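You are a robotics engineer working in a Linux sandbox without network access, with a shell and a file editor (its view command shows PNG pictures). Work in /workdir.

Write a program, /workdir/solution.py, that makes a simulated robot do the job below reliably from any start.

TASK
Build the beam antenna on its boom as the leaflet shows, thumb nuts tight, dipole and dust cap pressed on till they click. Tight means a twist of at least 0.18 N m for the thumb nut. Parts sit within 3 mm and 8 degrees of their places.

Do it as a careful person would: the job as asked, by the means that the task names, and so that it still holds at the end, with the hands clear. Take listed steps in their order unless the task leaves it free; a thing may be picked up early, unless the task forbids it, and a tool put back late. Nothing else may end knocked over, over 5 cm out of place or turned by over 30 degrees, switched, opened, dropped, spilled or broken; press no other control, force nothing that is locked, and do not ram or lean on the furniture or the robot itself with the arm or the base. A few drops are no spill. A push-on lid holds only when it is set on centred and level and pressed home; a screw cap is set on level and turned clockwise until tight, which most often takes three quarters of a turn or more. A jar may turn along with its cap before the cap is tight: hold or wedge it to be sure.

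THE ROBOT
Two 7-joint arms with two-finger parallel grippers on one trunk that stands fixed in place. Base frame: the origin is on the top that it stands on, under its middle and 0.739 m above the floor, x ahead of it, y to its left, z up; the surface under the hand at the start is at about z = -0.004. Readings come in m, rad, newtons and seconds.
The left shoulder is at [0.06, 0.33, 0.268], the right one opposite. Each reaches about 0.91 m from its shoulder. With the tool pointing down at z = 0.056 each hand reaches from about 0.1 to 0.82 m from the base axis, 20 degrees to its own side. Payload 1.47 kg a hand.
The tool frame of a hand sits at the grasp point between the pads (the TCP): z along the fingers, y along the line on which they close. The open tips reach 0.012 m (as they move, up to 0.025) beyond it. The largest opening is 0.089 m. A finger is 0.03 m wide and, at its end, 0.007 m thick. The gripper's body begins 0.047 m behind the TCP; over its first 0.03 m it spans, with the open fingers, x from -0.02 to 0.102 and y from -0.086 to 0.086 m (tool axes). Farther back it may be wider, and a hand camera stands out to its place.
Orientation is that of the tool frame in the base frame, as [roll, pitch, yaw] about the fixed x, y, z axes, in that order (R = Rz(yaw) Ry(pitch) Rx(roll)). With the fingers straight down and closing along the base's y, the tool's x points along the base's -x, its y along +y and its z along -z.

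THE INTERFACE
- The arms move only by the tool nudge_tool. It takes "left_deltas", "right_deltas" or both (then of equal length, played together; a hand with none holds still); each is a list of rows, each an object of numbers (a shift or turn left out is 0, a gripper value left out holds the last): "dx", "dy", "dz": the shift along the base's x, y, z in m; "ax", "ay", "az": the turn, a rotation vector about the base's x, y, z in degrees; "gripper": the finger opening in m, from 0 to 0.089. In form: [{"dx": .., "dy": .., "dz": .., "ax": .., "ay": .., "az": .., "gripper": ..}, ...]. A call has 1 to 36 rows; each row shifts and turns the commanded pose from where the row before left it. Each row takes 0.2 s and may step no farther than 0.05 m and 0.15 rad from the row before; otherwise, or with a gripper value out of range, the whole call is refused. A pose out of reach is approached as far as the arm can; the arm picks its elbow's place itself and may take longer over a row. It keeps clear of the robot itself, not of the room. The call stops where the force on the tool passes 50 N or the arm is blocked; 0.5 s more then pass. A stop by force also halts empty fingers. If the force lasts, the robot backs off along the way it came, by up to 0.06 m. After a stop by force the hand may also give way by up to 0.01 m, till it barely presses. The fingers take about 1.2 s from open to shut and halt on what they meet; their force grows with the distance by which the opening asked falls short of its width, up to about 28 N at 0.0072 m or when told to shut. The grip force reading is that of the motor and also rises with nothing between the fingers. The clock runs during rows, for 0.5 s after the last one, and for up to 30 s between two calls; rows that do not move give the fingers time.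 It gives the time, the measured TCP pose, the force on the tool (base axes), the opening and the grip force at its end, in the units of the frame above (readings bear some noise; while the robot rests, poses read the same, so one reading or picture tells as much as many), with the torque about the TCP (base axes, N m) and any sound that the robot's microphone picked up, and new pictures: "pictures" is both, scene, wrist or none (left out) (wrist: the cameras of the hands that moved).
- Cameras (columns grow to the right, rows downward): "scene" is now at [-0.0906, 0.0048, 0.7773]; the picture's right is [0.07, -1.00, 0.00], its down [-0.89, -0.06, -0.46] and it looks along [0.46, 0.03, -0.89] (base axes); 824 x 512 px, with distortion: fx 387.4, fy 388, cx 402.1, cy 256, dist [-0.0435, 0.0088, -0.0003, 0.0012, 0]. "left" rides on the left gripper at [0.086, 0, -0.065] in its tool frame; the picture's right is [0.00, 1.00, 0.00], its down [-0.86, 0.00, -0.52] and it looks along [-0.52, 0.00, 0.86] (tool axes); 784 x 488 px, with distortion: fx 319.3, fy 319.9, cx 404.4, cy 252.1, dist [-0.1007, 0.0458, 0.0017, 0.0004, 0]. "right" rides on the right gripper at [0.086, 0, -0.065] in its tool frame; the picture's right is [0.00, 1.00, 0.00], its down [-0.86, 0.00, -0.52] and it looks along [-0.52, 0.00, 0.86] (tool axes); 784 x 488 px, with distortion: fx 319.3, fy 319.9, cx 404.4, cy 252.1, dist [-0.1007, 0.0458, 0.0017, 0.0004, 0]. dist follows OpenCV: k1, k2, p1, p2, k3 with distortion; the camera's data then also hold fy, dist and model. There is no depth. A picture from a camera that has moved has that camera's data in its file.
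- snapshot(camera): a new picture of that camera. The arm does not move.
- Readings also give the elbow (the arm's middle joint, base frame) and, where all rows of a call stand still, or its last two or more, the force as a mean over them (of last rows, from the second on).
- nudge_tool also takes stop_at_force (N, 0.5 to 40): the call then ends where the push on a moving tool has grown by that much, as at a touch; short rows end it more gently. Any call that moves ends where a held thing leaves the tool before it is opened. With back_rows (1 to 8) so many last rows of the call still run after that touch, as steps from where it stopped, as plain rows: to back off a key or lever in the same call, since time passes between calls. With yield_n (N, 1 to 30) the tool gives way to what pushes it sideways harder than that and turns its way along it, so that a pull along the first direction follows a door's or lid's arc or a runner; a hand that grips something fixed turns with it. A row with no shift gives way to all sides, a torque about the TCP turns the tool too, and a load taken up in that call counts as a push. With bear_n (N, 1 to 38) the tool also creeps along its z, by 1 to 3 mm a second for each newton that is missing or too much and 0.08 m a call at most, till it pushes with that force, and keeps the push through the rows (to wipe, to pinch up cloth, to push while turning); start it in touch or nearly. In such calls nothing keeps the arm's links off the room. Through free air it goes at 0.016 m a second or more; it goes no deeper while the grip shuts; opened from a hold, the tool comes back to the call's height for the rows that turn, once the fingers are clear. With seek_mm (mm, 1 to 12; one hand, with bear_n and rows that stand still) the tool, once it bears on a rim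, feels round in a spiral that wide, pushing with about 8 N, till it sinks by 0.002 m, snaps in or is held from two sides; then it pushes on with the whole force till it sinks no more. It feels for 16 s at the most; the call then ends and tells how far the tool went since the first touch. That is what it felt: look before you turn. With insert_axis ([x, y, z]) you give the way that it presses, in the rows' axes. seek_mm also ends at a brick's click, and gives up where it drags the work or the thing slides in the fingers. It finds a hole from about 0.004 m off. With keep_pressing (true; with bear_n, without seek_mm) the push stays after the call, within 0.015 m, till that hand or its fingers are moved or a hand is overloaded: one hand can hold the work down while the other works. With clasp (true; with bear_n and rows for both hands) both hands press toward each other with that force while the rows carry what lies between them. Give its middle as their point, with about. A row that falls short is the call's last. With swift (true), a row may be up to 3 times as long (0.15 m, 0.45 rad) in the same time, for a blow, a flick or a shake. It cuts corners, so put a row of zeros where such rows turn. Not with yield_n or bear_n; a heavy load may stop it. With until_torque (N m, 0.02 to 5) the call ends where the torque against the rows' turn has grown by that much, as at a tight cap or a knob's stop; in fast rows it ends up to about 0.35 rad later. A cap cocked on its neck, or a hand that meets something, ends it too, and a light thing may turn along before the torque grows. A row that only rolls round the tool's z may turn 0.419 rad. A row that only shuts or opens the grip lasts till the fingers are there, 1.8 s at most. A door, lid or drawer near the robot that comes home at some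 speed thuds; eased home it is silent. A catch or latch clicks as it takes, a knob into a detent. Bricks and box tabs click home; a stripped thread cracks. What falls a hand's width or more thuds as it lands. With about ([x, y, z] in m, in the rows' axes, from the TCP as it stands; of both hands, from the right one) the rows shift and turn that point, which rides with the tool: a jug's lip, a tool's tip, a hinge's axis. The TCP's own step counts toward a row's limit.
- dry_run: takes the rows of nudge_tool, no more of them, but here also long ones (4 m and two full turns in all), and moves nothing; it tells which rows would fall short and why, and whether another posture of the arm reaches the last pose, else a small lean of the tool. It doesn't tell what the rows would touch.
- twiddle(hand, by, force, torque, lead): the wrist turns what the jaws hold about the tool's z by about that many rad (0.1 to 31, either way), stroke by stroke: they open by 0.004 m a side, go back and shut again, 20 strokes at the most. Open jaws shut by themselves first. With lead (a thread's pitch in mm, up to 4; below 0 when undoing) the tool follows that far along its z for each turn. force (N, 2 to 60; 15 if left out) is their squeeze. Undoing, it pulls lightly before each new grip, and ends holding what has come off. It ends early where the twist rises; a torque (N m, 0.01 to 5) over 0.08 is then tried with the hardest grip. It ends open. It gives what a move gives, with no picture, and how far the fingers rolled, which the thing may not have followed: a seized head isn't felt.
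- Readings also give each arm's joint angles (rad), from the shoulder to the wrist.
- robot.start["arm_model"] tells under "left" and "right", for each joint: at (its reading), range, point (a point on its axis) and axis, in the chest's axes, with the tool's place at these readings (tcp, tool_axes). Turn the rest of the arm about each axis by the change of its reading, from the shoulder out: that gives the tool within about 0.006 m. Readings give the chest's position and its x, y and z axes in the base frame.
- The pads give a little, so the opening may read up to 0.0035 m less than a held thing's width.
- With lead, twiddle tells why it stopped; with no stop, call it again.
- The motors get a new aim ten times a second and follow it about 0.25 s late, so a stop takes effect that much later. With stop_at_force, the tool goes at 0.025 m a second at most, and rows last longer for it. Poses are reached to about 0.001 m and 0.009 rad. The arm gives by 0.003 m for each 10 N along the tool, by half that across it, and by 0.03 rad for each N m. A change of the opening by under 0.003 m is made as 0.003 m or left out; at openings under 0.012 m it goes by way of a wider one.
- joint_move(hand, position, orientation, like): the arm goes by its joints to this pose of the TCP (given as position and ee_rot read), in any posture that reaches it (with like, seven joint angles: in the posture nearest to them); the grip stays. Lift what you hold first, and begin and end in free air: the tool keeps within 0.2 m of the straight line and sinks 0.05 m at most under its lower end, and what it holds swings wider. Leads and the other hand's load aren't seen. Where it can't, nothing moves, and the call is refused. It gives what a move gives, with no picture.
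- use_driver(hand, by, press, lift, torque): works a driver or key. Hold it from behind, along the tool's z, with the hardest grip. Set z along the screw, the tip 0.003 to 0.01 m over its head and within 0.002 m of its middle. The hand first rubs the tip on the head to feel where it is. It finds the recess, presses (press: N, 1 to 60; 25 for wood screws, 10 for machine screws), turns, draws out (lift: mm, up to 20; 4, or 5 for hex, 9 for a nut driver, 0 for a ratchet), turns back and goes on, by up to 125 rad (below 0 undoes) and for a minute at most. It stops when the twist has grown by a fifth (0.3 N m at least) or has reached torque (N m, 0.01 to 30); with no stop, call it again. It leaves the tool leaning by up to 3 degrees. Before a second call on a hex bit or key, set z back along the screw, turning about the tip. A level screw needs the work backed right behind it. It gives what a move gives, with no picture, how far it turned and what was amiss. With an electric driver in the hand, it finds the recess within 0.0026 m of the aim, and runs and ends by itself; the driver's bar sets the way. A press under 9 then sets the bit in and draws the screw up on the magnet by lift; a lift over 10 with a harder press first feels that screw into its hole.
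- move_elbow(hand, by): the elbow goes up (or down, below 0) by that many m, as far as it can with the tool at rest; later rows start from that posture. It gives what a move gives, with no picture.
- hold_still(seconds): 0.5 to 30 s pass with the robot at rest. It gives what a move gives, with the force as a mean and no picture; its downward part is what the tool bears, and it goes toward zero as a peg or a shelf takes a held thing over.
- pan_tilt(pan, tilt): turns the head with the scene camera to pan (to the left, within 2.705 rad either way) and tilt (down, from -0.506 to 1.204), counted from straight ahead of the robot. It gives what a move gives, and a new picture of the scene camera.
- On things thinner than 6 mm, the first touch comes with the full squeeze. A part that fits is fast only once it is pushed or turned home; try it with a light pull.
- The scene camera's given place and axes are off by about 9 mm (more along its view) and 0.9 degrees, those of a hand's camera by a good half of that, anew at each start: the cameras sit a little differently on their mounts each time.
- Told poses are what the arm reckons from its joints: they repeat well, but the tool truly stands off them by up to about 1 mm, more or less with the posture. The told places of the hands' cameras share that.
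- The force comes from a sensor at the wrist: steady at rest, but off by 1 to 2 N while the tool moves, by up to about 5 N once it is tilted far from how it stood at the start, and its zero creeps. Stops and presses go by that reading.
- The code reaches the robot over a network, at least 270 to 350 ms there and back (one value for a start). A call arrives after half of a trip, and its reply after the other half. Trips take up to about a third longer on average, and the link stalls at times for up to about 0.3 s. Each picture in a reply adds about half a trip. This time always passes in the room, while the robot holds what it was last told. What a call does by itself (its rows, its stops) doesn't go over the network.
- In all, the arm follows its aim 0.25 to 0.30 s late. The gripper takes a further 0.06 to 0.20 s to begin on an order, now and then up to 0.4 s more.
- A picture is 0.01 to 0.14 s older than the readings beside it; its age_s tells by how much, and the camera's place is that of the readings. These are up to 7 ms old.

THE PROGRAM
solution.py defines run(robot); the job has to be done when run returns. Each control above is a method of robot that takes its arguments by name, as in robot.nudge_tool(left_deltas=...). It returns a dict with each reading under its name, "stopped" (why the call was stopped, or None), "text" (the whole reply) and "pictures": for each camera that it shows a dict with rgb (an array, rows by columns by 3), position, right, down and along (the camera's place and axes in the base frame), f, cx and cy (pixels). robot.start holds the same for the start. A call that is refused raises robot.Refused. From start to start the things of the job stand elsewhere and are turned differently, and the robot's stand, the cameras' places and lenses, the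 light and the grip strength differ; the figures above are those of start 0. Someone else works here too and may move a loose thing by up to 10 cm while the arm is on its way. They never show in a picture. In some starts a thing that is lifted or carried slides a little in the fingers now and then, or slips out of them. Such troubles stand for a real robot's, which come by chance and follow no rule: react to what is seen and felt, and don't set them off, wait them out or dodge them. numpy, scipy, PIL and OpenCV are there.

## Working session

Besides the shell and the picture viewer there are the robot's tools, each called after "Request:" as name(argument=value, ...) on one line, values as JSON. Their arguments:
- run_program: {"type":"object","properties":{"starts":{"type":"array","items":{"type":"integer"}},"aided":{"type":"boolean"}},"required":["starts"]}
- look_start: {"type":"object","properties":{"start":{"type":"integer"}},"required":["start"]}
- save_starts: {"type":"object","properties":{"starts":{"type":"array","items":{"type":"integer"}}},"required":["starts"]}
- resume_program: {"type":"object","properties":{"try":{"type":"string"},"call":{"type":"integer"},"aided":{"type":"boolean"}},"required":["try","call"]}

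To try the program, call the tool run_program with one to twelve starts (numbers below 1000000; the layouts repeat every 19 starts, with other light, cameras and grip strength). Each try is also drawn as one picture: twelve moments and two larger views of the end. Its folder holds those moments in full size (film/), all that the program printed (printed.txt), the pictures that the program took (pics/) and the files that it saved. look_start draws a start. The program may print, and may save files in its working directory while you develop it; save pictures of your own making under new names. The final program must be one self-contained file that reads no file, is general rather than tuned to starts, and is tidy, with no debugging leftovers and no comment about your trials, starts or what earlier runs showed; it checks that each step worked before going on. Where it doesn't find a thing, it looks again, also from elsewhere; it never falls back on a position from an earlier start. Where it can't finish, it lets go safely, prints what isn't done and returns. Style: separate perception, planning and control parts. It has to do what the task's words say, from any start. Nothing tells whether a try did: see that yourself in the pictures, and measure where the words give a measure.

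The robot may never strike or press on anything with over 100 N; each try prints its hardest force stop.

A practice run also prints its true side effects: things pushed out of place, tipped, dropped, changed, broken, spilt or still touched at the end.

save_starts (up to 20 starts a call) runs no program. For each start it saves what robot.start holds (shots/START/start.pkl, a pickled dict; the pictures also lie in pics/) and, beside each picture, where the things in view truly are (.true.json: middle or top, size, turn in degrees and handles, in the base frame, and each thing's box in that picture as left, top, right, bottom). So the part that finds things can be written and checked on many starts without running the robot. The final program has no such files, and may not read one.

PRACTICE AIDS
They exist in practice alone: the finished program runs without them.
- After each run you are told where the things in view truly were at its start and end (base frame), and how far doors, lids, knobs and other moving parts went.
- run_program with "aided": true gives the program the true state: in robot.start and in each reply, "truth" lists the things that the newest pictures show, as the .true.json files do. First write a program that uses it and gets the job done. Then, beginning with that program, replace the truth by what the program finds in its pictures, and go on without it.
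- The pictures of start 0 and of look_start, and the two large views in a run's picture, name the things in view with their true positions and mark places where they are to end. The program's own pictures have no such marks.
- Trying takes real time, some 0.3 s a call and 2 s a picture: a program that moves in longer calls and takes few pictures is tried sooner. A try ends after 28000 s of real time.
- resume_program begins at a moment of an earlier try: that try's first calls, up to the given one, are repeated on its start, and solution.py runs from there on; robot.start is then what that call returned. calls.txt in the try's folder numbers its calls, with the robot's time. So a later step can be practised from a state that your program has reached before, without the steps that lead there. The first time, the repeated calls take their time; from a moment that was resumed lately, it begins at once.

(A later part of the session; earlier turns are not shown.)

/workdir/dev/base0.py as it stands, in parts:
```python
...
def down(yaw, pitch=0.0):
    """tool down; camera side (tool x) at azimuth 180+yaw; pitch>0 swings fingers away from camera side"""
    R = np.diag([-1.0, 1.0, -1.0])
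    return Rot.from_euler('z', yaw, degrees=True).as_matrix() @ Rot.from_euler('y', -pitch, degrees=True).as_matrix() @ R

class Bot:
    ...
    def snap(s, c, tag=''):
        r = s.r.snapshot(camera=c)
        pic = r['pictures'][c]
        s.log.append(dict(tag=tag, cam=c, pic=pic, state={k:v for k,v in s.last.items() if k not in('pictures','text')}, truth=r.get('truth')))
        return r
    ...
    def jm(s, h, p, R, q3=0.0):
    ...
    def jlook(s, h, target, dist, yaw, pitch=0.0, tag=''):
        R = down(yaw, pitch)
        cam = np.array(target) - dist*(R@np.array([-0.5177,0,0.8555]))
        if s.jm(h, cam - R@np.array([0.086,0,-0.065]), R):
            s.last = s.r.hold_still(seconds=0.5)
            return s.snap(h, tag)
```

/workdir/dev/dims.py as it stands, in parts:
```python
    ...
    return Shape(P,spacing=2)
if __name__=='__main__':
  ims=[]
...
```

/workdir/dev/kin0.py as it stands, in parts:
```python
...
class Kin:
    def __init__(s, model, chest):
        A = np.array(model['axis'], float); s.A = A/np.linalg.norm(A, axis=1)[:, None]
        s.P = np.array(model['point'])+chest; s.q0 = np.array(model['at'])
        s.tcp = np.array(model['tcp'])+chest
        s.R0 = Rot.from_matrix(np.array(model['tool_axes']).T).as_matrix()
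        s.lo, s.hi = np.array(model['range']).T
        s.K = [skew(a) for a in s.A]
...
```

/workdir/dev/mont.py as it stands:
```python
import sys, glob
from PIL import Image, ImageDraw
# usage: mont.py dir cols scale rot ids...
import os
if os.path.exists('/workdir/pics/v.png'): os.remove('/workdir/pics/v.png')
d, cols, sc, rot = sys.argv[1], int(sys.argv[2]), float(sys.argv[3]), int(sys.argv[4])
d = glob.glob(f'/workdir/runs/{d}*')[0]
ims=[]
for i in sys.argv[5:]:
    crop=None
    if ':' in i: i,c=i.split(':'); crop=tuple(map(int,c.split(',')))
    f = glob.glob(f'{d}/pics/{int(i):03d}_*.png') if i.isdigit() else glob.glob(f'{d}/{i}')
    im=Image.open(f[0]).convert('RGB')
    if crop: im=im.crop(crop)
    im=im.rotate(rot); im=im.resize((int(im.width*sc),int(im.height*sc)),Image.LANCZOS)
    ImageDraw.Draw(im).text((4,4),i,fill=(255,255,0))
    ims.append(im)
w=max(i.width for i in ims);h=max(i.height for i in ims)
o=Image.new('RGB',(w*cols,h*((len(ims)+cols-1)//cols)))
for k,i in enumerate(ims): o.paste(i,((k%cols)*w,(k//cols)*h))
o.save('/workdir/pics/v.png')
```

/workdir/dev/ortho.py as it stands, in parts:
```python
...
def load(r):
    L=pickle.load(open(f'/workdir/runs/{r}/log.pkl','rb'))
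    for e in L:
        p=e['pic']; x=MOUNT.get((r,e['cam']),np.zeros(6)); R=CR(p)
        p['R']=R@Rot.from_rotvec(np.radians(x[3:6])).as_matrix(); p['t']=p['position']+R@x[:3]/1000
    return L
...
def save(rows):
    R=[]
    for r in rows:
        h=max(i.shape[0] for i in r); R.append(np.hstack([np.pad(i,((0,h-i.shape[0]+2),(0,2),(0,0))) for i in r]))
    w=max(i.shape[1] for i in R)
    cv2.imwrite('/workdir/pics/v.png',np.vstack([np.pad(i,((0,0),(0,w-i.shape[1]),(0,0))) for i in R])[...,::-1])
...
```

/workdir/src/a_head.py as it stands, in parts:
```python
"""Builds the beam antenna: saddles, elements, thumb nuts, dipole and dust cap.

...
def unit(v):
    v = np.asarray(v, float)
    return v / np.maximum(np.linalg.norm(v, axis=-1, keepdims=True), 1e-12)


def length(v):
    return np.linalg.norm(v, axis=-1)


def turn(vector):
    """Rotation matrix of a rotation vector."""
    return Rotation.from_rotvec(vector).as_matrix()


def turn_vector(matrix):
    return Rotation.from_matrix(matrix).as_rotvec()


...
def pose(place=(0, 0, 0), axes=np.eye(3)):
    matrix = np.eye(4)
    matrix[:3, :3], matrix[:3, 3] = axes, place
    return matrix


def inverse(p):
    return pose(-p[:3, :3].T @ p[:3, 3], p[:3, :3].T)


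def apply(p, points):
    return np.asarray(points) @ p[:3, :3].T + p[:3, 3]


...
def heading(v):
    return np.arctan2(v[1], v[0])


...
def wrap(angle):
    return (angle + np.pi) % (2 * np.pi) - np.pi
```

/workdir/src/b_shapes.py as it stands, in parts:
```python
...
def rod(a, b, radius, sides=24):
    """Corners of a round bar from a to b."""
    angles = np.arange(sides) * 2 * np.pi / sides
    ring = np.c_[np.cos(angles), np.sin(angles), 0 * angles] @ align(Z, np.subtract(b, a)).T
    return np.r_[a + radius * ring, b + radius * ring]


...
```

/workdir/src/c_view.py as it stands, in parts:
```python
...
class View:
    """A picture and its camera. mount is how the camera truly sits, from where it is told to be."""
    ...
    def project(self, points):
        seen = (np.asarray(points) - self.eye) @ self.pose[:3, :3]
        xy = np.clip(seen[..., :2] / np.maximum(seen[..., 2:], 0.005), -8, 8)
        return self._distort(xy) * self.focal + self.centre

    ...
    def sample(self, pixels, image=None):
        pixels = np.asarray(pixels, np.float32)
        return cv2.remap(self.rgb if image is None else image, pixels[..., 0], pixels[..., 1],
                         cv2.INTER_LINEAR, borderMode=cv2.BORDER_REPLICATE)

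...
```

View /workdir/pics/v.png

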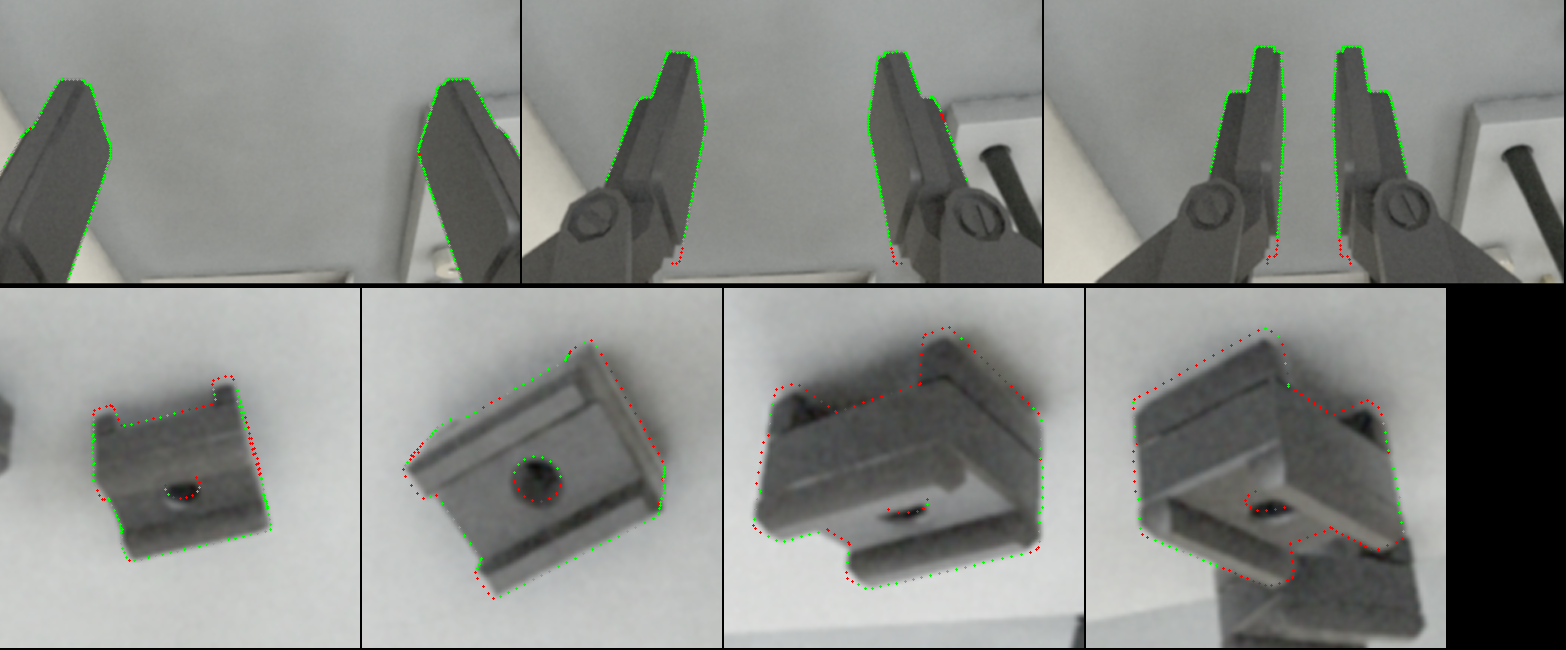

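```bash
cd /workdir; cat > src/e_arm.py <<'EOF'


# ======================================================================
# Planning
# ======================================================================

def chain(a, b, radius, count):
    """Balls (x, y, z, radius in mm) in a row from a to b."""
    return [[*p, radius] for p in np.linspace(a, b, count)]


# Balls that fill each link of an arm with all joints at zero, from its shoulder.
LINK_BALLS = (
    chain((0, 0, -245), (0, 0, 0), 48, 10),
    chain((0, 30, 0), (0, 90, 0), 52, 3),
    chain((0, 90, 45), (0, 75, 125), 42, 3) + chain((0, 35, 130), (0, 0, 150), 48, 2),
    chain((0, 0, 195), (52, 0, 293), 47, 4),
    chain((52, -45, 293), (52, -85, 293), 46, 2) + chain((35, -80, 335), (-25, -55, 410), 38, 3)
    + chain((-25, -10, 420), (-25, 0, 460), 42, 2),
    chain((-25, 0, 490), (-25, 0, 545), 40, 3) + chain((-25, 40, 570), (-25, 65, 635), 36, 3),
    chain((-25, 5, 635), (-101, 0, 625), 44, 3) + chain((-101, 0, 660), (-101, 0, 720), 41, 3),
)


def hand_balls(opening):
    """Balls that fill the gripper, in the tool's axes; the fingers' come last."""
    half, tip = opening / MM / 2, tip_reach(opening) / MM
    balls = chain((0, -14, -122), (0, 14, -122), 38, 2) + chain((0, -24, -95), (0, 24, -95), 30, 3)
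    balls += chain((0, -30, -68), (0, 30, -68), 22, 3) + chain((-48, 0, -112), (-48, 0, -92), 20, 2)
    balls += [[91, 0, -73, 20], [65, 0, -90, 12], [45, 0, -102, 12]]
    for side in (1, -1):
        balls += [[0, side * (half + 28), tip - 72, 14], [0, side * (half + 13), tip - 55, 18],
                  [0, side * (half / 2 + 42), tip / 2 - 85, 12]]
    for side in (1, -1):
        balls += chain((0, side * (half + 7), tip - 14), (0, side * (half + 7), tip - 36), 7, 3)
        for back in (3.5, 15, 30):
            balls += chain((-12, side * (half + 3.5), tip - back), (12, side * (half + 3.5), tip - back), 3.5, 3)
    return np.array(balls) * MM


FINGER_BALLS = 24


class Arm:
    """Kinematics of one arm, for many postures at once."""

    def __init__(self, model, chest):
        self.axes = unit(model["axis"])
        self.points = np.array(model["point"]) + chest
        self.tool = pose(np.array(model["tcp"]) + chest, turn(turn_vector(np.array(model["tool_axes"]).T)))
        self.low, self.high = np.array(model["range"]).T
        links = self.links(-np.array(model["at"]))[0]
        self.points = np.array([apply(link, p) for link, p in zip(links, self.points)])
        self.axes = np.array([link[:3, :3] @ a for link, a in zip(links, self.axes)])
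        self.tool = links[7] @ self.tool
        self.shoulder = self.points[0]

    def links(self, postures):
        """How the base and the seven links have moved from the zero posture."""
        postures = np.atleast_2d(postures)
        moves = np.tile(np.eye(4), (len(postures), 8, 1, 1))
        turns = turn((postures[..., None] * self.axes).reshape(-1, 3)).reshape(-1, 7, 3, 3)
        moves[:, 1:, :3, :3] = turns
        moves[:, 1:, :3, 3] = self.points - np.einsum("njab,jb->nja", turns, self.points)
        for i in range(2, 8):
            moves[:, i] = moves[:, i - 1] @ moves[:, i]
        return moves

    def tools(self, postures):
        return self.links(postures)[:, 7] @ self.tool

    def balls(self, postures, on_tool):
        """Middles, radii and link numbers of the arm's balls and of those that ride on the tool."""
        links = self.links(postures)
        frames = [links[:, i] @ pose(self.shoulder) for i in range(7)] + [links[:, 7] @ self.tool]
        groups = [np.array(group) * MM for group in LINK_BALLS] + [on_tool]
        middles = [g[:, :3] @ f[:, :3, :3].transpose(0, 2, 1) + f[:, None, :3, 3] for f, g in zip(frames, groups)]
        return (np.concatenate(middles, 1), np.concatenate(groups)[:, 3],
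                np.repeat(np.arange(8), [len(g) for g in groups]))

    def solve(self, goals, seeds, rounds=20):
        """Postures near the seeds, with joint 3 kept, for the tool poses; and which of them get there."""
        postures, free = np.array(seeds, float, ndmin=2), [0, 1, 3, 4, 5, 6]
        goals = np.broadcast_to(goals, (len(postures), 4, 4))
        for _ in range(rounds):
            links = self.links(postures)
            tools = links[:, 7] @ self.tool
            twist = turn_vector(goals[:, :3, :3] @ tools[:, :3, :3].transpose(0, 2, 1))
            error = np.c_[goals[:, :3, 3] - tools[:, :3, 3], 0.3 * twist]
            axes = np.einsum("njab,jb->nja", links[:, :7, :3, :3], self.axes)
            points = np.einsum("njab,jb->nja", links[:, :7, :3, :3], self.points) + links[:, :7, :3, 3]
            slopes = np.concatenate([np.cross(axes, tools[:, None, :3, 3] - points), 0.3 * axes], 2)[:, free]
            step = np.linalg.solve(slopes @ slopes.transpose(0, 2, 1) + 2e-5 * np.eye(6), slopes @ error[..., None])[..., 0]
            postures[:, free] += step / np.maximum(1, np.abs(step).max(1, keepdims=True) / 0.6)
        middle = (self.low + self.high) / 2
        postures = middle + wrap(postures - middle)
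        return postures, (length(error) < 0.3 * MM) & (self.room(postures) > 0.02)

    def room(self, postures):
        """How far the joints are from their ends."""
        return np.minimum(postures - self.low, self.high - postures).min(-1)

    def reach(self, goals, swivels):
        """Elbow-up postures for the tool poses, with joint 3 at the swivels."""
        wrists = goals[:, :3, 3] - 0.2 * goals[:, :3, 2] - self.shoulder
        seeds = np.tile([0, 0, 0, 2.3, 0, 0.85, 0], (len(goals), 1))
        seeds[:, 0] = heading(wrists.T) * self.axes[0, 2] - swivels
        seeds[:, 2] = swivels
        seen = np.einsum("nab,na->nb", self.tools(seeds)[:, :3, :3], goals[:, :3, 0])
        seeds[:, 6] = heading(seen.T) * (self.axes[6] @ self.tool[:3, 2])
        return self.solve(goals, seeds)
EOF
cat >> src/b_shapes.py <<'EOF'


def tip_reach(opening):
    """How far the finger tips stand beyond the TCP; they swing out on their links as they shut."""
    return np.sqrt(0.055 ** 2 - (opening / 2 - 0.009) ** 2) - 0.0297
EOF
cat > dev/t4.py <<'EOF'
from dims import *
exec(open('/workdir/src/e_arm.py').read())
s=pickle.load(open('/workdir/shots/9/start.pkl','rb'))
A={h:Arm(s['arm_model'][h],np.array(s['chest position'])) for h in('left','right')}
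L=pickle.load(open('/workdir/runs/003_start9/log.pkl','rb'))
def ov(p,st,hs):
    v=View(p);im=p['rgb'].copy()
    for h in hs:
        c,r,l=A[h].balls(st[h+'_joint angles'],hand_balls(st[h+'_opening']))
        for cc,rr,ll in zip(c[0],r,l):
            ring=rod(cc,cc+unit(cc-v.eye),rr,16)[:16]
            cv2.polylines(im,[v.project(ring).round().astype(np.int32)],True,[(255,0,0),(0,160,0),(0,0,255)][ll%3],1)
    return im
s1=pickle.load(open('/workdir/shots/1/start.pkl','rb'))
z=lambda im:cv2.resize(im[:,140:540],None,fx=1.35,fy=1.35)
save([[z(ov(L[k]['pic'],L[k]['state'],['right'])) for k in (4,5,7)],[ov(L[8]['pic'],L[8]['state'],['left','right']),ov(s1['pictures']['scene'],s1,['left','right'])]])
EOF
cd dev; python3 t4.py
```

```text
(no output)
```

View /workdir/pics/v.png

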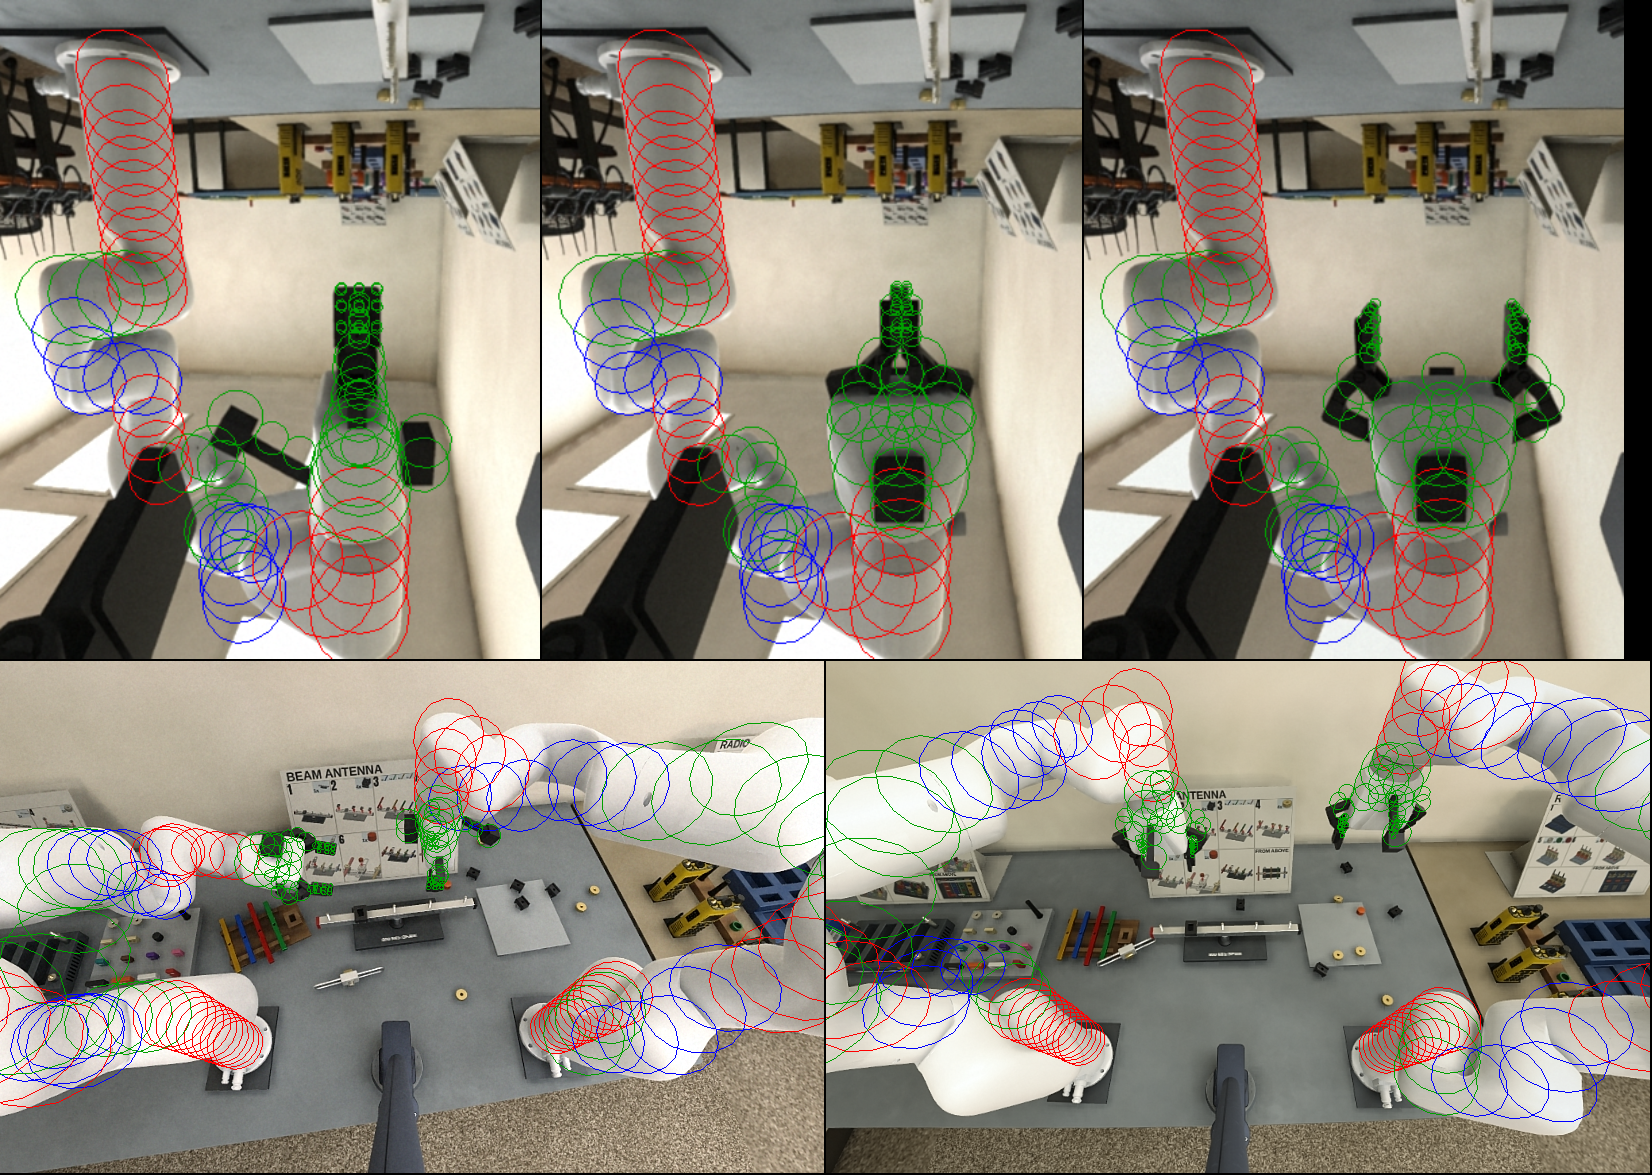

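```bash
cd /workdir; python3 - <<'EOF'
s=open('src/e_arm.py').read()
s=s.replace("groups = [np.array(group) * MM for group in LINK_BALLS] + [on_tool]","mirror = np.array([1, -np.sign(self.shoulder[1]), 1, 1])\n        groups = [mirror * group * MM for group in LINK_BALLS] + [on_tool]")
s=s.replace("each link of an arm with","each link of the right arm with")
open('src/e_arm.py','w').write(s)
EOF
cat > dev/t5.py <<'EOF'
from dims import *
import json
def truth(s):
    th={}
    for c in ('scene','left','right'):
        for x in json.load(open(f'/workdir/shots/{s}/pics/000_{c}.true.json'))['things']: th[(x['name'],tuple(x['centre']))]=x
    return list(th.values())
if __name__=='__main__':
  acc=[];pts=[]
  for s in range(19):
    T=truth(s); b=[x for x in T if x['name']=='antenna boom']
    if not b: continue
    b=b[0];B=pose([*b['centre'][:2],b['foot_top_z'][0]],turn(b['yaw']*DEG*Z))
    v=View(pickle.load(open(f'/workdir/shots/{s}/start.pkl','rb'))['pictures']['scene'])
    U,V=np.meshgrid(np.arange(-0.9,0.9,0.0015),np.arange(0.6,-0.45,-0.0015))
    acc.append(v.sample(v.project(apply(B,np.stack([U,V,0*U],-1)))))
    pts+=[(x['name'],apply(inverse(B),x['centre'])) for x in T]
  im=np.median(acc,0).astype(np.uint8)
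  for n,p in pts:
    c={'element saddle':(0,0,0),'thumb nut':(255,255,0),'dust cap':(255,100,0),'loop dipole':(255,255,255),'antenna leaflet':(255,0,255),'gold element':(160,120,0),'green element':(0,255,0)}.get(n)
    if c: cv2.circle(im,(int((p[0]+.9)/.0015),int((.6-p[1])/.0015)),3,c,-1)
  for a in np.arange(-8,9):
    cv2.putText(im,str(a),(int((a/10+.9)/.0015),12),0,.4,(255,0,0));cv2.putText(im,str(a),(0,int((.6-a/10)/.0015)),0,.4,(255,0,0))
    for b in range(-4,6): cv2.circle(im,(int((a/10+.9)/.0015),int((.6-b/10)/.0015)),1,(0,255,255),-1)
  save([[im]])
EOF
cd dev; python3 t5.py
```

```text
(no output)
```

View /workdir/pics/v.png

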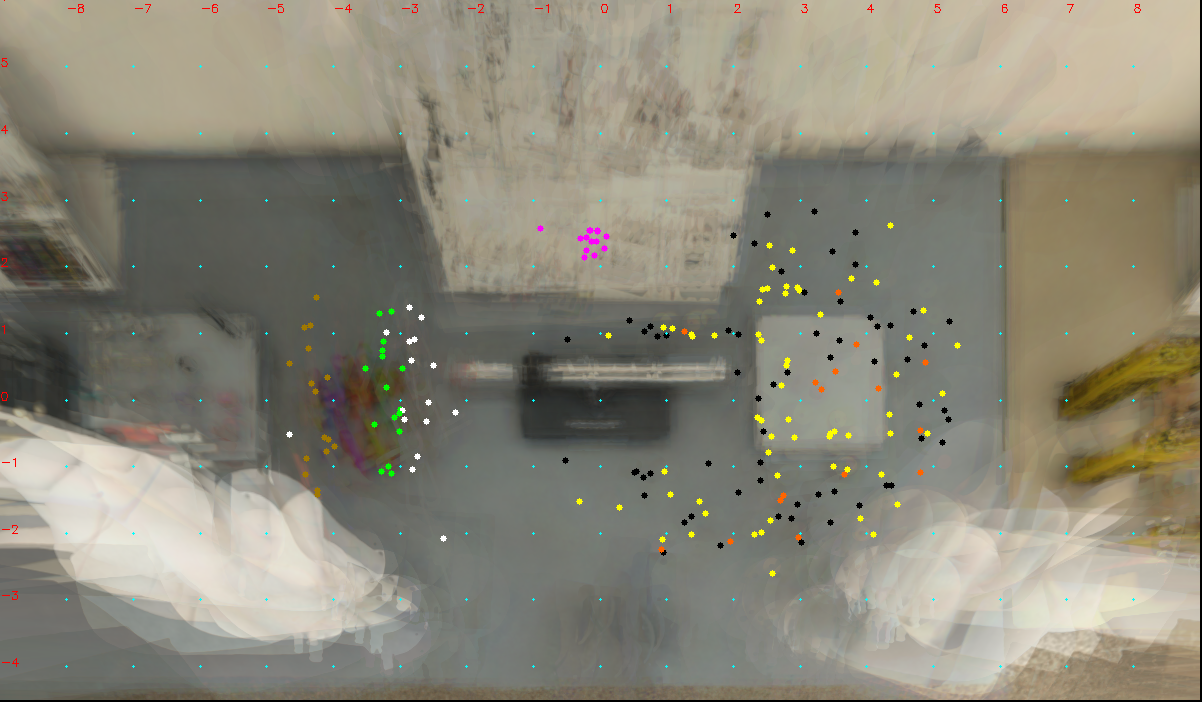

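```bash
cd /workdir; cat dev/base0.py dev/kin0.py > solution.py; cat >> solution.py <<'EOF'
def run(robot):
    b = Bot(robot)
    def rows(r,**kw):
        b.last=robot.nudge_tool(right_deltas=r,**kw); return b.pose('right')
    def series(name,r,n,**kw):
        p0,R0=b.pose('right');out=[]
        for i in range(n):
            p,R=rows(r,**kw); out.append(np.r_[p*1000,np.degrees(Rot.from_matrix(R@R0.T).as_rotvec())])
        out=np.array(out).T
        print(name,np.round(p0*1000,1))
        for k in (0,1,2,3,4,5):
            if np.ptp(out[k])>0.15: print('  ','xyzabc'[k],' '.join('%.1f'%v for v in out[k]))
    b.jm('right', [0.3534,-0.2027,0.2513], down(-20))
    series('still',[{}],2)
    series('x+.2',[{'dx':0.0002}],12)
    series('x-.2',[{'dx':-0.0002}],12)
    series('y+.3',[{'dy':0.0003}],10)
    series('z-.3',[{'dz':-0.0003}],10)
    series('x+1.3',[{'dx':0.0013},{},{}],8)
    series('x+.2 z-3',[{'dx':0.0002,'dz':-0.003},{},{}],10)
    series('x+.2 wig',[{'dx':0.0002,'dz':0.003},{'dz':-0.003},{},{}],10)
    series('az .2',[{'az':0.2}],8)
    series('ax .2',[{'ax':0.2}],8)
    for i in range(6):
        b.jm('right', [0.3534+0.0002*i,-0.2027+0.0002*i,0.2513], down(-20))
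    b.jm('right', [0.3,-0.2,0.3], down(150,60)); b.snap('right')
    b.jm('right', [0.3,-0.2,0.4], down(150,100)); b.snap('right')
    b.jm('right', [0.35,-0.25,0.3], down(180)); b.jlook('right',[0.55,-0.1,0.1],0.35,90,30)
    b.jlook('left',[0.33,0.6,0.03],0.25,90,30)
    pickle.dump(b.log, open('log.pkl','wb'))
    print(' '*3000)
EOF
```

```text
(no output)
```

Request:
run_program(starts=[0], aided=true)

```text
start 0: the program ran to its end; ended at 136 s after 108 calls; force stops 0; side effects: none; picture: runs/005_start0/film.png
truly, at the start (base frame, m): element saddle middle [0.216, 0.057, 0.007], turned 132.0 degrees; red element middle [0.308, 0.356, 0.018], turned -75.0 degrees; element saddle middle [0.383, -0.179, 0.008], turned 66.0 degrees; gold element middle [0.289, 0.429, 0.018], turned -75.0 degrees; element saddle middle [0.246, -0.425, 0.007], turned -128.0 degrees; green element middle [0.318, 0.319, 0.018], turned -75.0 degrees; element saddle middle [0.226, -0.348, 0.007], turned -26.0 degrees; blue element middle [0.298, 0.393, 0.018], turned -75.0 degrees; thumb nut middle [0.133, -0.145, 0.003], turned 118.0 degrees; thumb nut middle [0.17, -0.26, 0.003], turned 101.0 degrees; thumb nut middle [0.576, -0.236, 0.003], turned 118.0 degrees; thumb nut middle [0.511, -0.2, 0.003], turned 178.0 degrees; loop dipole middle [0.329, 0.274, 0.026], turned -75.0 degrees; dust cap middle [0.334, -0.464, 0.003], turned -11.0 degrees; antenna leaflet middle [0.563, 0.069, 0.129], turned -83.0 degrees; antenna boom middle [0.313, 0.019, 0.044], turned -82.0 degrees
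truly, at the end (base frame, m): element saddle middle [0.216, 0.057, 0.007], turned 132.0 degrees; red element middle [0.308, 0.356, 0.018], turned -75.0 degrees; element saddle middle [0.383, -0.179, 0.008], turned 66.0 degrees; gold element middle [0.289, 0.429, 0.018], turned -75.0 degrees; green element middle [0.318, 0.319, 0.018], turned -75.0 degrees; element saddle middle [0.226, -0.348, 0.007], turned -26.0 degrees; blue element middle [0.298, 0.393, 0.018], turned -75.0 degrees; thumb nut middle [0.133, -0.145, 0.003], turned 118.0 degrees; thumb nut middle [0.17, -0.26, 0.003], turned 101.0 degrees; thumb nut middle [0.576, -0.236, 0.003], turned 118.0 degrees; thumb nut middle [0.511, -0.2, 0.003], turned 178.0 degrees; loop dipole middle [0.329, 0.274, 0.026], turned -75.0 degrees; dust cap middle [0.334, -0.464, 0.003], turned -11.0 degrees; repeater antenna middle [0.326, 0.559, 0.042], turned -82.0 degrees; pink channel crystal middle [0.221, 0.544, 0.022], turned -82.0 degrees; squelch knob middle [0.266, 0.611, 0.023], turned -82.0 degrees
```

```bash
cd /workdir; cut -c1-130 runs/005*/printed.txt; python3 dev/mont.py 005 2 0.8 180 $(ls runs/005*/pics/*.png | xargs -n1 basename | cut -c1-3 | tail -4)
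```

```text
jm right [ 0.3534 -0.2027  0.2513] err [-0.2 -0.4 -0.3] [-0.12 -0.08  0.03] None 1.6 [0.396, -0.536, 0.012, 2.47, 0.003, 1.208, -2
still [ 353.2 -203.1  251. ]
x+.2 [ 353.5 -202.8  251.3]
   x 353.5 353.5 353.5 353.5 354.5 354.4 354.4 354.4 355.7 355.6 355.6 355.6
   y -202.8 -202.8 -202.8 -202.8 -202.9 -202.8 -202.8 -202.8 -202.6 -202.6 -202.6 -202.6
   z 251.3 251.3 251.3 251.3 251.1 251.0 251.1 251.1 251.0 250.9 250.9 250.9
x-.2 [ 355.6 -202.6  250.9]
   x 355.6 355.6 355.6 355.6 354.4 354.5 354.5 354.5 354.5 353.4 353.5 353.5
   y -202.6 -202.6 -202.6 -202.6 -202.7 -202.7 -202.7 -202.7 -202.7 -202.7 -202.8 -202.8
   z 250.9 250.9 250.9 250.9 250.9 251.0 251.0 251.0 251.0 251.0 251.1 251.1
y+.3 [ 353.5 -202.8  251.1]
   x 353.5 353.3 353.3 353.3 353.3 353.4 353.4 353.4 353.3 353.3
   y -202.8 -201.7 -201.8 -201.8 -200.6 -200.7 -200.7 -200.7 -199.8 -199.9
   z 251.1 251.0 251.0 251.0 250.6 250.6 250.6 250.6 250.6 250.6
z-.3 [ 353.3 -199.9  250.6]
   y -199.9 -199.9 -199.9 -200.1 -200.0 -200.0 -200.0 -200.1 -200.0 -200.1
   z 250.6 250.6 250.6 249.6 249.7 249.7 249.7 248.7 248.8 248.8
x+1.3 [ 353.4 -200.1  248.8]
   x 354.3 356.3 357.2 358.1 359.5 361.7 362.4 363.6
   y -200.0 -199.7 -199.6 -199.7 -199.5 -199.2 -199.1 -199.3
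   z 248.6 248.6 248.6 248.6 248.5 248.2 248.3 248.2
x+.2 z-3 [ 363.6 -199.3  248.2]
   x 363.5 363.7 364.9 364.7 364.6 364.9 364.9 365.1 365.6 365.9
   y -199.4 -199.4 -199.5 -199.4 -199.3 -199.3 -199.4 -199.4 -200.3 -200.1
   z 245.0 243.0 239.3 236.2 233.1 230.1 227.1 224.0 221.4 218.0
x+.2 wig [ 365.9 -200.1  218. ]
   x 365.9 366.0 366.1 367.0 366.9 367.0 367.1 367.1 367.5 367.5
   y -200.1 -200.1 -200.1 -199.6 -199.7 -199.6 -199.6 -199.6 -199.5 -199.5
   z 218.0 218.1 218.2 218.4 218.6 218.4 218.2 218.2 218.0 218.0
az .2 [ 367.5 -199.5  218. ]
   c 0.0 0.0 0.5 0.5 1.0 1.0 1.0 1.5
ax .2 [ 367.5 -199.5  217.9]
   y -199.6 -199.6 -199.6 -199.6 -199.7 -199.8 -200.1 -200.1
   a 0.5 0.5 0.5 1.0 1.0 1.5 1.5 1.5
jm right [ 0.3534 -0.2027  0.2513] err [ 0.2 -0.1  0.6] [ 0.19 -0.07 -0.2 ] None 112.3 [0.407, -0.536, 0.0, 2.466, 0.002, 1.208, -
jm right [ 0.3536 -0.2025  0.2513] err [ 0.1 -0.1  0.1] [ 0.13  0.08 -0.09] None 113.4 [0.407, -0.532, 0.0, 2.466, 0.003, 1.21, -2
jm right [ 0.3538 -0.2023  0.2513] err [-0.2 -0.3  0.1] [ 0.13  0.08 -0.09] None 114.5 [0.407, -0.532, 0.0, 2.466, 0.003, 1.21, -2
jm right [ 0.354  -0.2021  0.2513] err [-0.4 -0.5  0.1] [ 0.13  0.08 -0.09] None 115.5 [0.407, -0.532, 0.0, 2.466, 0.003, 1.21, -2
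jm right [ 0.3542 -0.2019  0.2513] err [0.4 0.3 0.3] [ 0.13  0.08 -0.09] None 116.6 [0.408, -0.529, 0.002, 2.463, 0.003, 1.208, -2
jm right [ 0.3544 -0.2017  0.2513] err [0.2 0.  0.2] [ 0.13  0.08 -0.09] None 117.8 [0.408, -0.529, 0.002, 2.463, 0.003, 1.208, -2
jm right [ 0.3 -0.2  0.3] err [0.2 0.  0. ] [ 0.06 -0.11  0.03] None 122.1 [0.033, -0.056, -0.016, 2.089, 0.517, 2.028, 0.536] wan
jm right [ 0.3 -0.2  0.4] err [-0.2 -0.1 -0.1] [-0.02 -0.23 -0.24] None 124.2 [-0.033, 0.199, -0.061, 1.969, 0.857, 2.564, 0.675] 
jm right [ 0.35 -0.25  0.3 ] err [-0.3 -0.2 -0.1] [-0.03 -0.11 -0.  ] None 127.2 [0.257, -0.616, 0.009, 2.384, 0.005, 1.374, 0.262
jm right [ 0.55   -0.2997  0.2554] err [ 0.5 -0.5 -0.6] [ 0.08 -0.02 -0.02] None 129.3 [-0.079, 0.101, -0.093, 1.901, 0.55, 1.285,
jm left [0.33   0.488  0.1372] err [-0.1 -0.1 -0.3] [ 0.02  0.18 -0.2 ] None 133.9 [-0.271, -0.489, 0.007, 2.854, -0.749, 0.78, -1
                                                                                                                                  
```

View /workdir/pics/v.png

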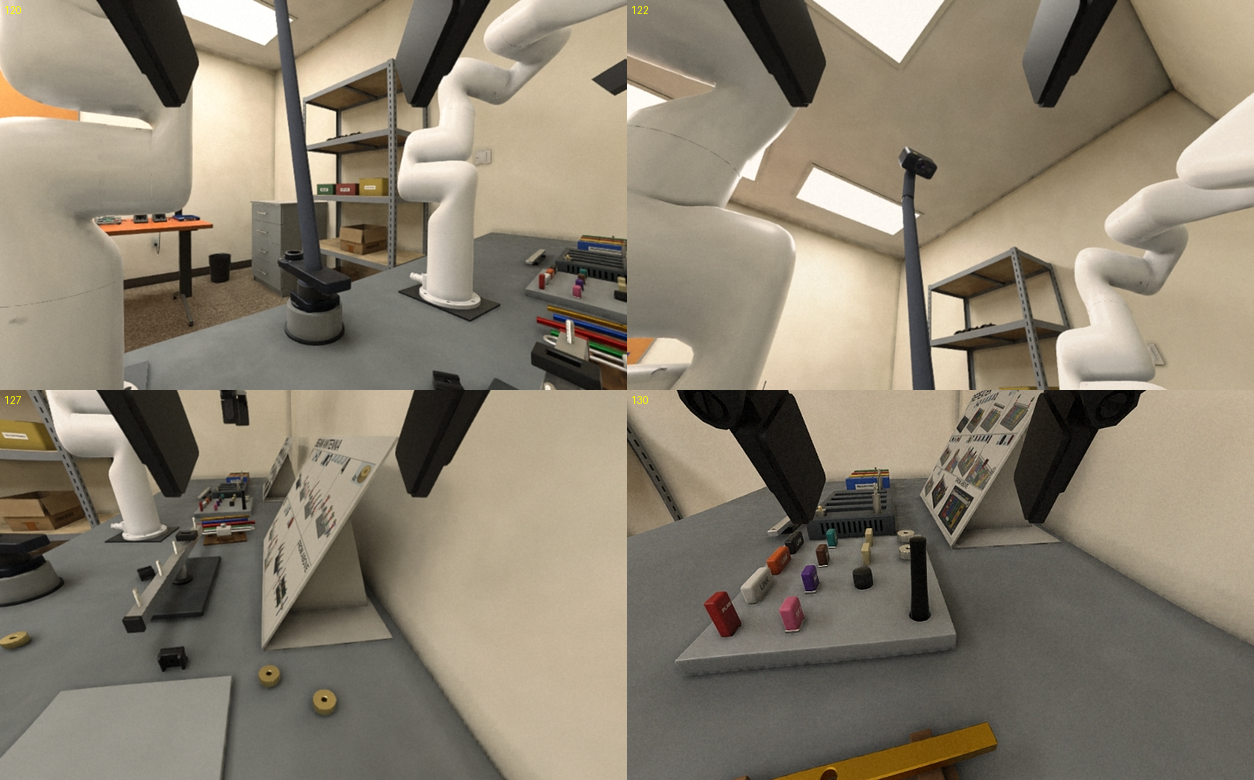

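```bash
cd /workdir; cat dev/base0.py dev/kin0.py > solution.py; cat >> solution.py <<'EOF'
def run(robot):
    b = Bot(robot)
    rng=np.random.default_rng(0)
    def err(p,R):
        p1,R1=b.pose('right'); return ' '.join('%5.1f'%v for v in np.r_[(p1-p)*1000,np.degrees(Rot.from_matrix(R1@R.T).as_rotvec())])
    b.jm('right', [0.3534,-0.2027,0.2513], down(-20))
    for i in range(14):
        p=np.array([0.353+0.00015*i,-0.2027+0.00015*i,0.2513]);R=down(-20+0.1*i)
        b.last=robot.joint_move(hand='right',position=p.tolist(),orientation=Rot.from_matrix(R).as_euler('xyz').tolist(),like=b.last['right_joint angles'])
        a=err(p,R)
        b.last=robot.nudge_tool(right_deltas=[{},{}]); c=err(p,R)
        b.last=robot.nudge_tool(right_deltas=[{'dz':-0.002}]*4+[{},{}],stop_at_force=3); print(i,a,'|',c,'|',err(p-[0,0,0.008],R))
    print(' '*3000)
EOF
```

```text
(no output)
```

Request:
run_program(starts=[0], aided=true)

```text
start 0: the program ran to its end; ended at 63 s after 43 calls; force stops 0; side effects: none; picture: runs/006_start0/film.png
truly, at the start (base frame, m): element saddle middle [0.216, 0.057, 0.007], turned 132.0 degrees; red element middle [0.308, 0.356, 0.018], turned -75.0 degrees; element saddle middle [0.383, -0.179, 0.008], turned 66.0 degrees; gold element middle [0.289, 0.429, 0.018], turned -75.0 degrees; element saddle middle [0.246, -0.425, 0.007], turned -128.0 degrees; green element middle [0.318, 0.319, 0.018], turned -75.0 degrees; element saddle middle [0.226, -0.348, 0.007], turned -26.0 degrees; blue element middle [0.298, 0.393, 0.018], turned -75.0 degrees; thumb nut middle [0.133, -0.145, 0.003], turned 118.0 degrees; thumb nut middle [0.17, -0.26, 0.003], turned 101.0 degrees; thumb nut middle [0.576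, -0.236, 0.003], turned 118.0 degrees; thumb nut middle [0.511, -0.2, 0.003], turned 178.0 degrees; loop dipole middle [0.329, 0.274, 0.026], turned -75.0 degrees; dust cap middle [0.334, -0.464, 0.003], turned -11.0 degrees; antenna leaflet middle [0.563, 0.069, 0.129], turned -83.0 degrees; antenna boom middle [0.313, 0.019, 0.044], turned -82.0 degrees
truly, at the end (base frame, m): element saddle middle [0.216, 0.057, 0.007], turned 132.0 degrees; red element middle [0.308, 0.356, 0.018], turned -75.0 degrees; element saddle middle [0.383, -0.179, 0.008], turned 66.0 degrees; gold element middle [0.289, 0.429, 0.018], turned -75.0 degrees; element saddle middle [0.246, -0.425, 0.007], turned -128.0 degrees; green element middle [0.318, 0.319, 0.018], turned -75.0 degrees; element saddle middle [0.226, -0.348, 0.007], turned -26.0 degrees; blue element middle [0.298, 0.393, 0.018], turned -75.0 degrees; thumb nut middle [0.133, -0.145, 0.003], turned 118.0 degrees; thumb nut middle [0.17, -0.26, 0.003], turned 101.0 degrees; thumb nut middle [0.576, -0.236, 0.003], turned 118.0 degrees; thumb nut middle [0.511, -0.2, 0.003], turned 178.0 degrees; loop dipole middle [0.329, 0.274, 0.026], turned -75.0 degrees; dust cap middle [0.334, -0.464, 0.003], turned -11.0 degrees; parts board middle [0.38, -0.307, 0.0], turned -82.0 degrees; antenna leaflet middle [0.563, 0.069, 0.129], turned -83.0 degrees
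```

```bash
cd /workdir; cut -c1-130 runs/006*/printed.txt
```

```text
jm right [ 0.3534 -0.2027  0.2513] err [-0.2 -0.4 -0.1] [-0.09  0.03  0.14] None 1.4 [0.393, -0.534, 0.014, 2.468, 0.005, 1.208, -
0  -0.4   0.1  -0.1  -0.0  -0.1  -0.0 |  -0.4   0.1  -0.1  -0.0  -0.1  -0.0 |  -0.1   0.0   0.2  -0.0  -0.1  -0.0
1  -0.5  -0.4   0.1  -0.0  -0.1  -0.1 |  -0.3  -0.3   0.0  -0.0  -0.1  -0.1 |   0.3  -0.2   0.3  -0.0  -0.1  -0.0
2  -0.4  -0.2  -0.2  -0.0  -0.1  -0.2 |  -0.2  -0.1  -0.3  -0.0  -0.1  -0.2 |   0.3  -0.3   0.1  -0.0  -0.1  -0.2
3  -0.2  -0.7  -0.5  -0.0  -0.1  -0.3 |  -0.0  -0.6  -0.5  -0.0  -0.1  -0.3 |   0.2  -0.4  -0.1  -0.0  -0.1  -0.3
4  -0.2   0.5   0.2   0.0  -0.0   0.2 |  -0.1   0.4   0.1  -0.0   0.0   0.1 |   0.1   0.2  -0.4   0.0  -0.0   0.2
5  -0.3  -0.2  -0.3   0.0  -0.0   0.1 |  -0.2  -0.1  -0.4  -0.0   0.0  -0.0 |  -0.1   0.3  -0.4  -0.0   0.0   0.1
6  -0.2  -0.1   0.0  -0.0   0.0   0.0 |  -0.1  -0.1  -0.2   0.0  -0.0  -0.1 |   0.0  -0.1  -0.3   0.0  -0.0   0.0
7  -0.3  -0.4  -0.2   0.0  -0.0  -0.1 |  -0.2  -0.4  -0.3   0.0  -0.0  -0.1 |  -0.1  -0.2  -0.4   0.0  -0.0  -0.1
8  -0.6  -0.2  -0.2   0.0  -0.0  -0.2 |  -0.6  -0.2  -0.3  -0.0   0.0  -0.3 |   0.2  -0.2  -0.2  -0.0   0.0  -0.2
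9  -0.5  -0.5   0.0   0.0  -0.0   0.2 |  -0.5  -0.5  -0.2  -0.1   0.0   0.2 |  -0.0  -0.3   0.2  -0.1   0.0   0.2
10  -0.6   0.2  -0.3   0.0  -0.0   0.1 |  -0.5   0.2  -0.5  -0.1   0.0   0.1 |   0.0   0.4  -0.2  -0.1   0.0   0.1
11  -0.5   0.0  -0.1   0.0  -0.0   0.0 |  -0.4   0.1  -0.2  -0.1   0.0   0.0 |  -0.0   0.3  -0.2  -0.1   0.0   0.0
12  -0.5  -0.1   0.4   0.0  -0.0  -0.1 |  -0.5  -0.1   0.1  -0.1   0.0  -0.1 |  -0.1   0.2  -0.3  -0.1   0.0  -0.1
13  -0.2  -0.2   0.1   0.0  -0.0  -0.2 |  -0.2  -0.2   0.0  -0.1   0.0  -0.2 |   0.2   0.0  -0.3  -0.1   0.0  -0.2
                                                                                                                                  
```

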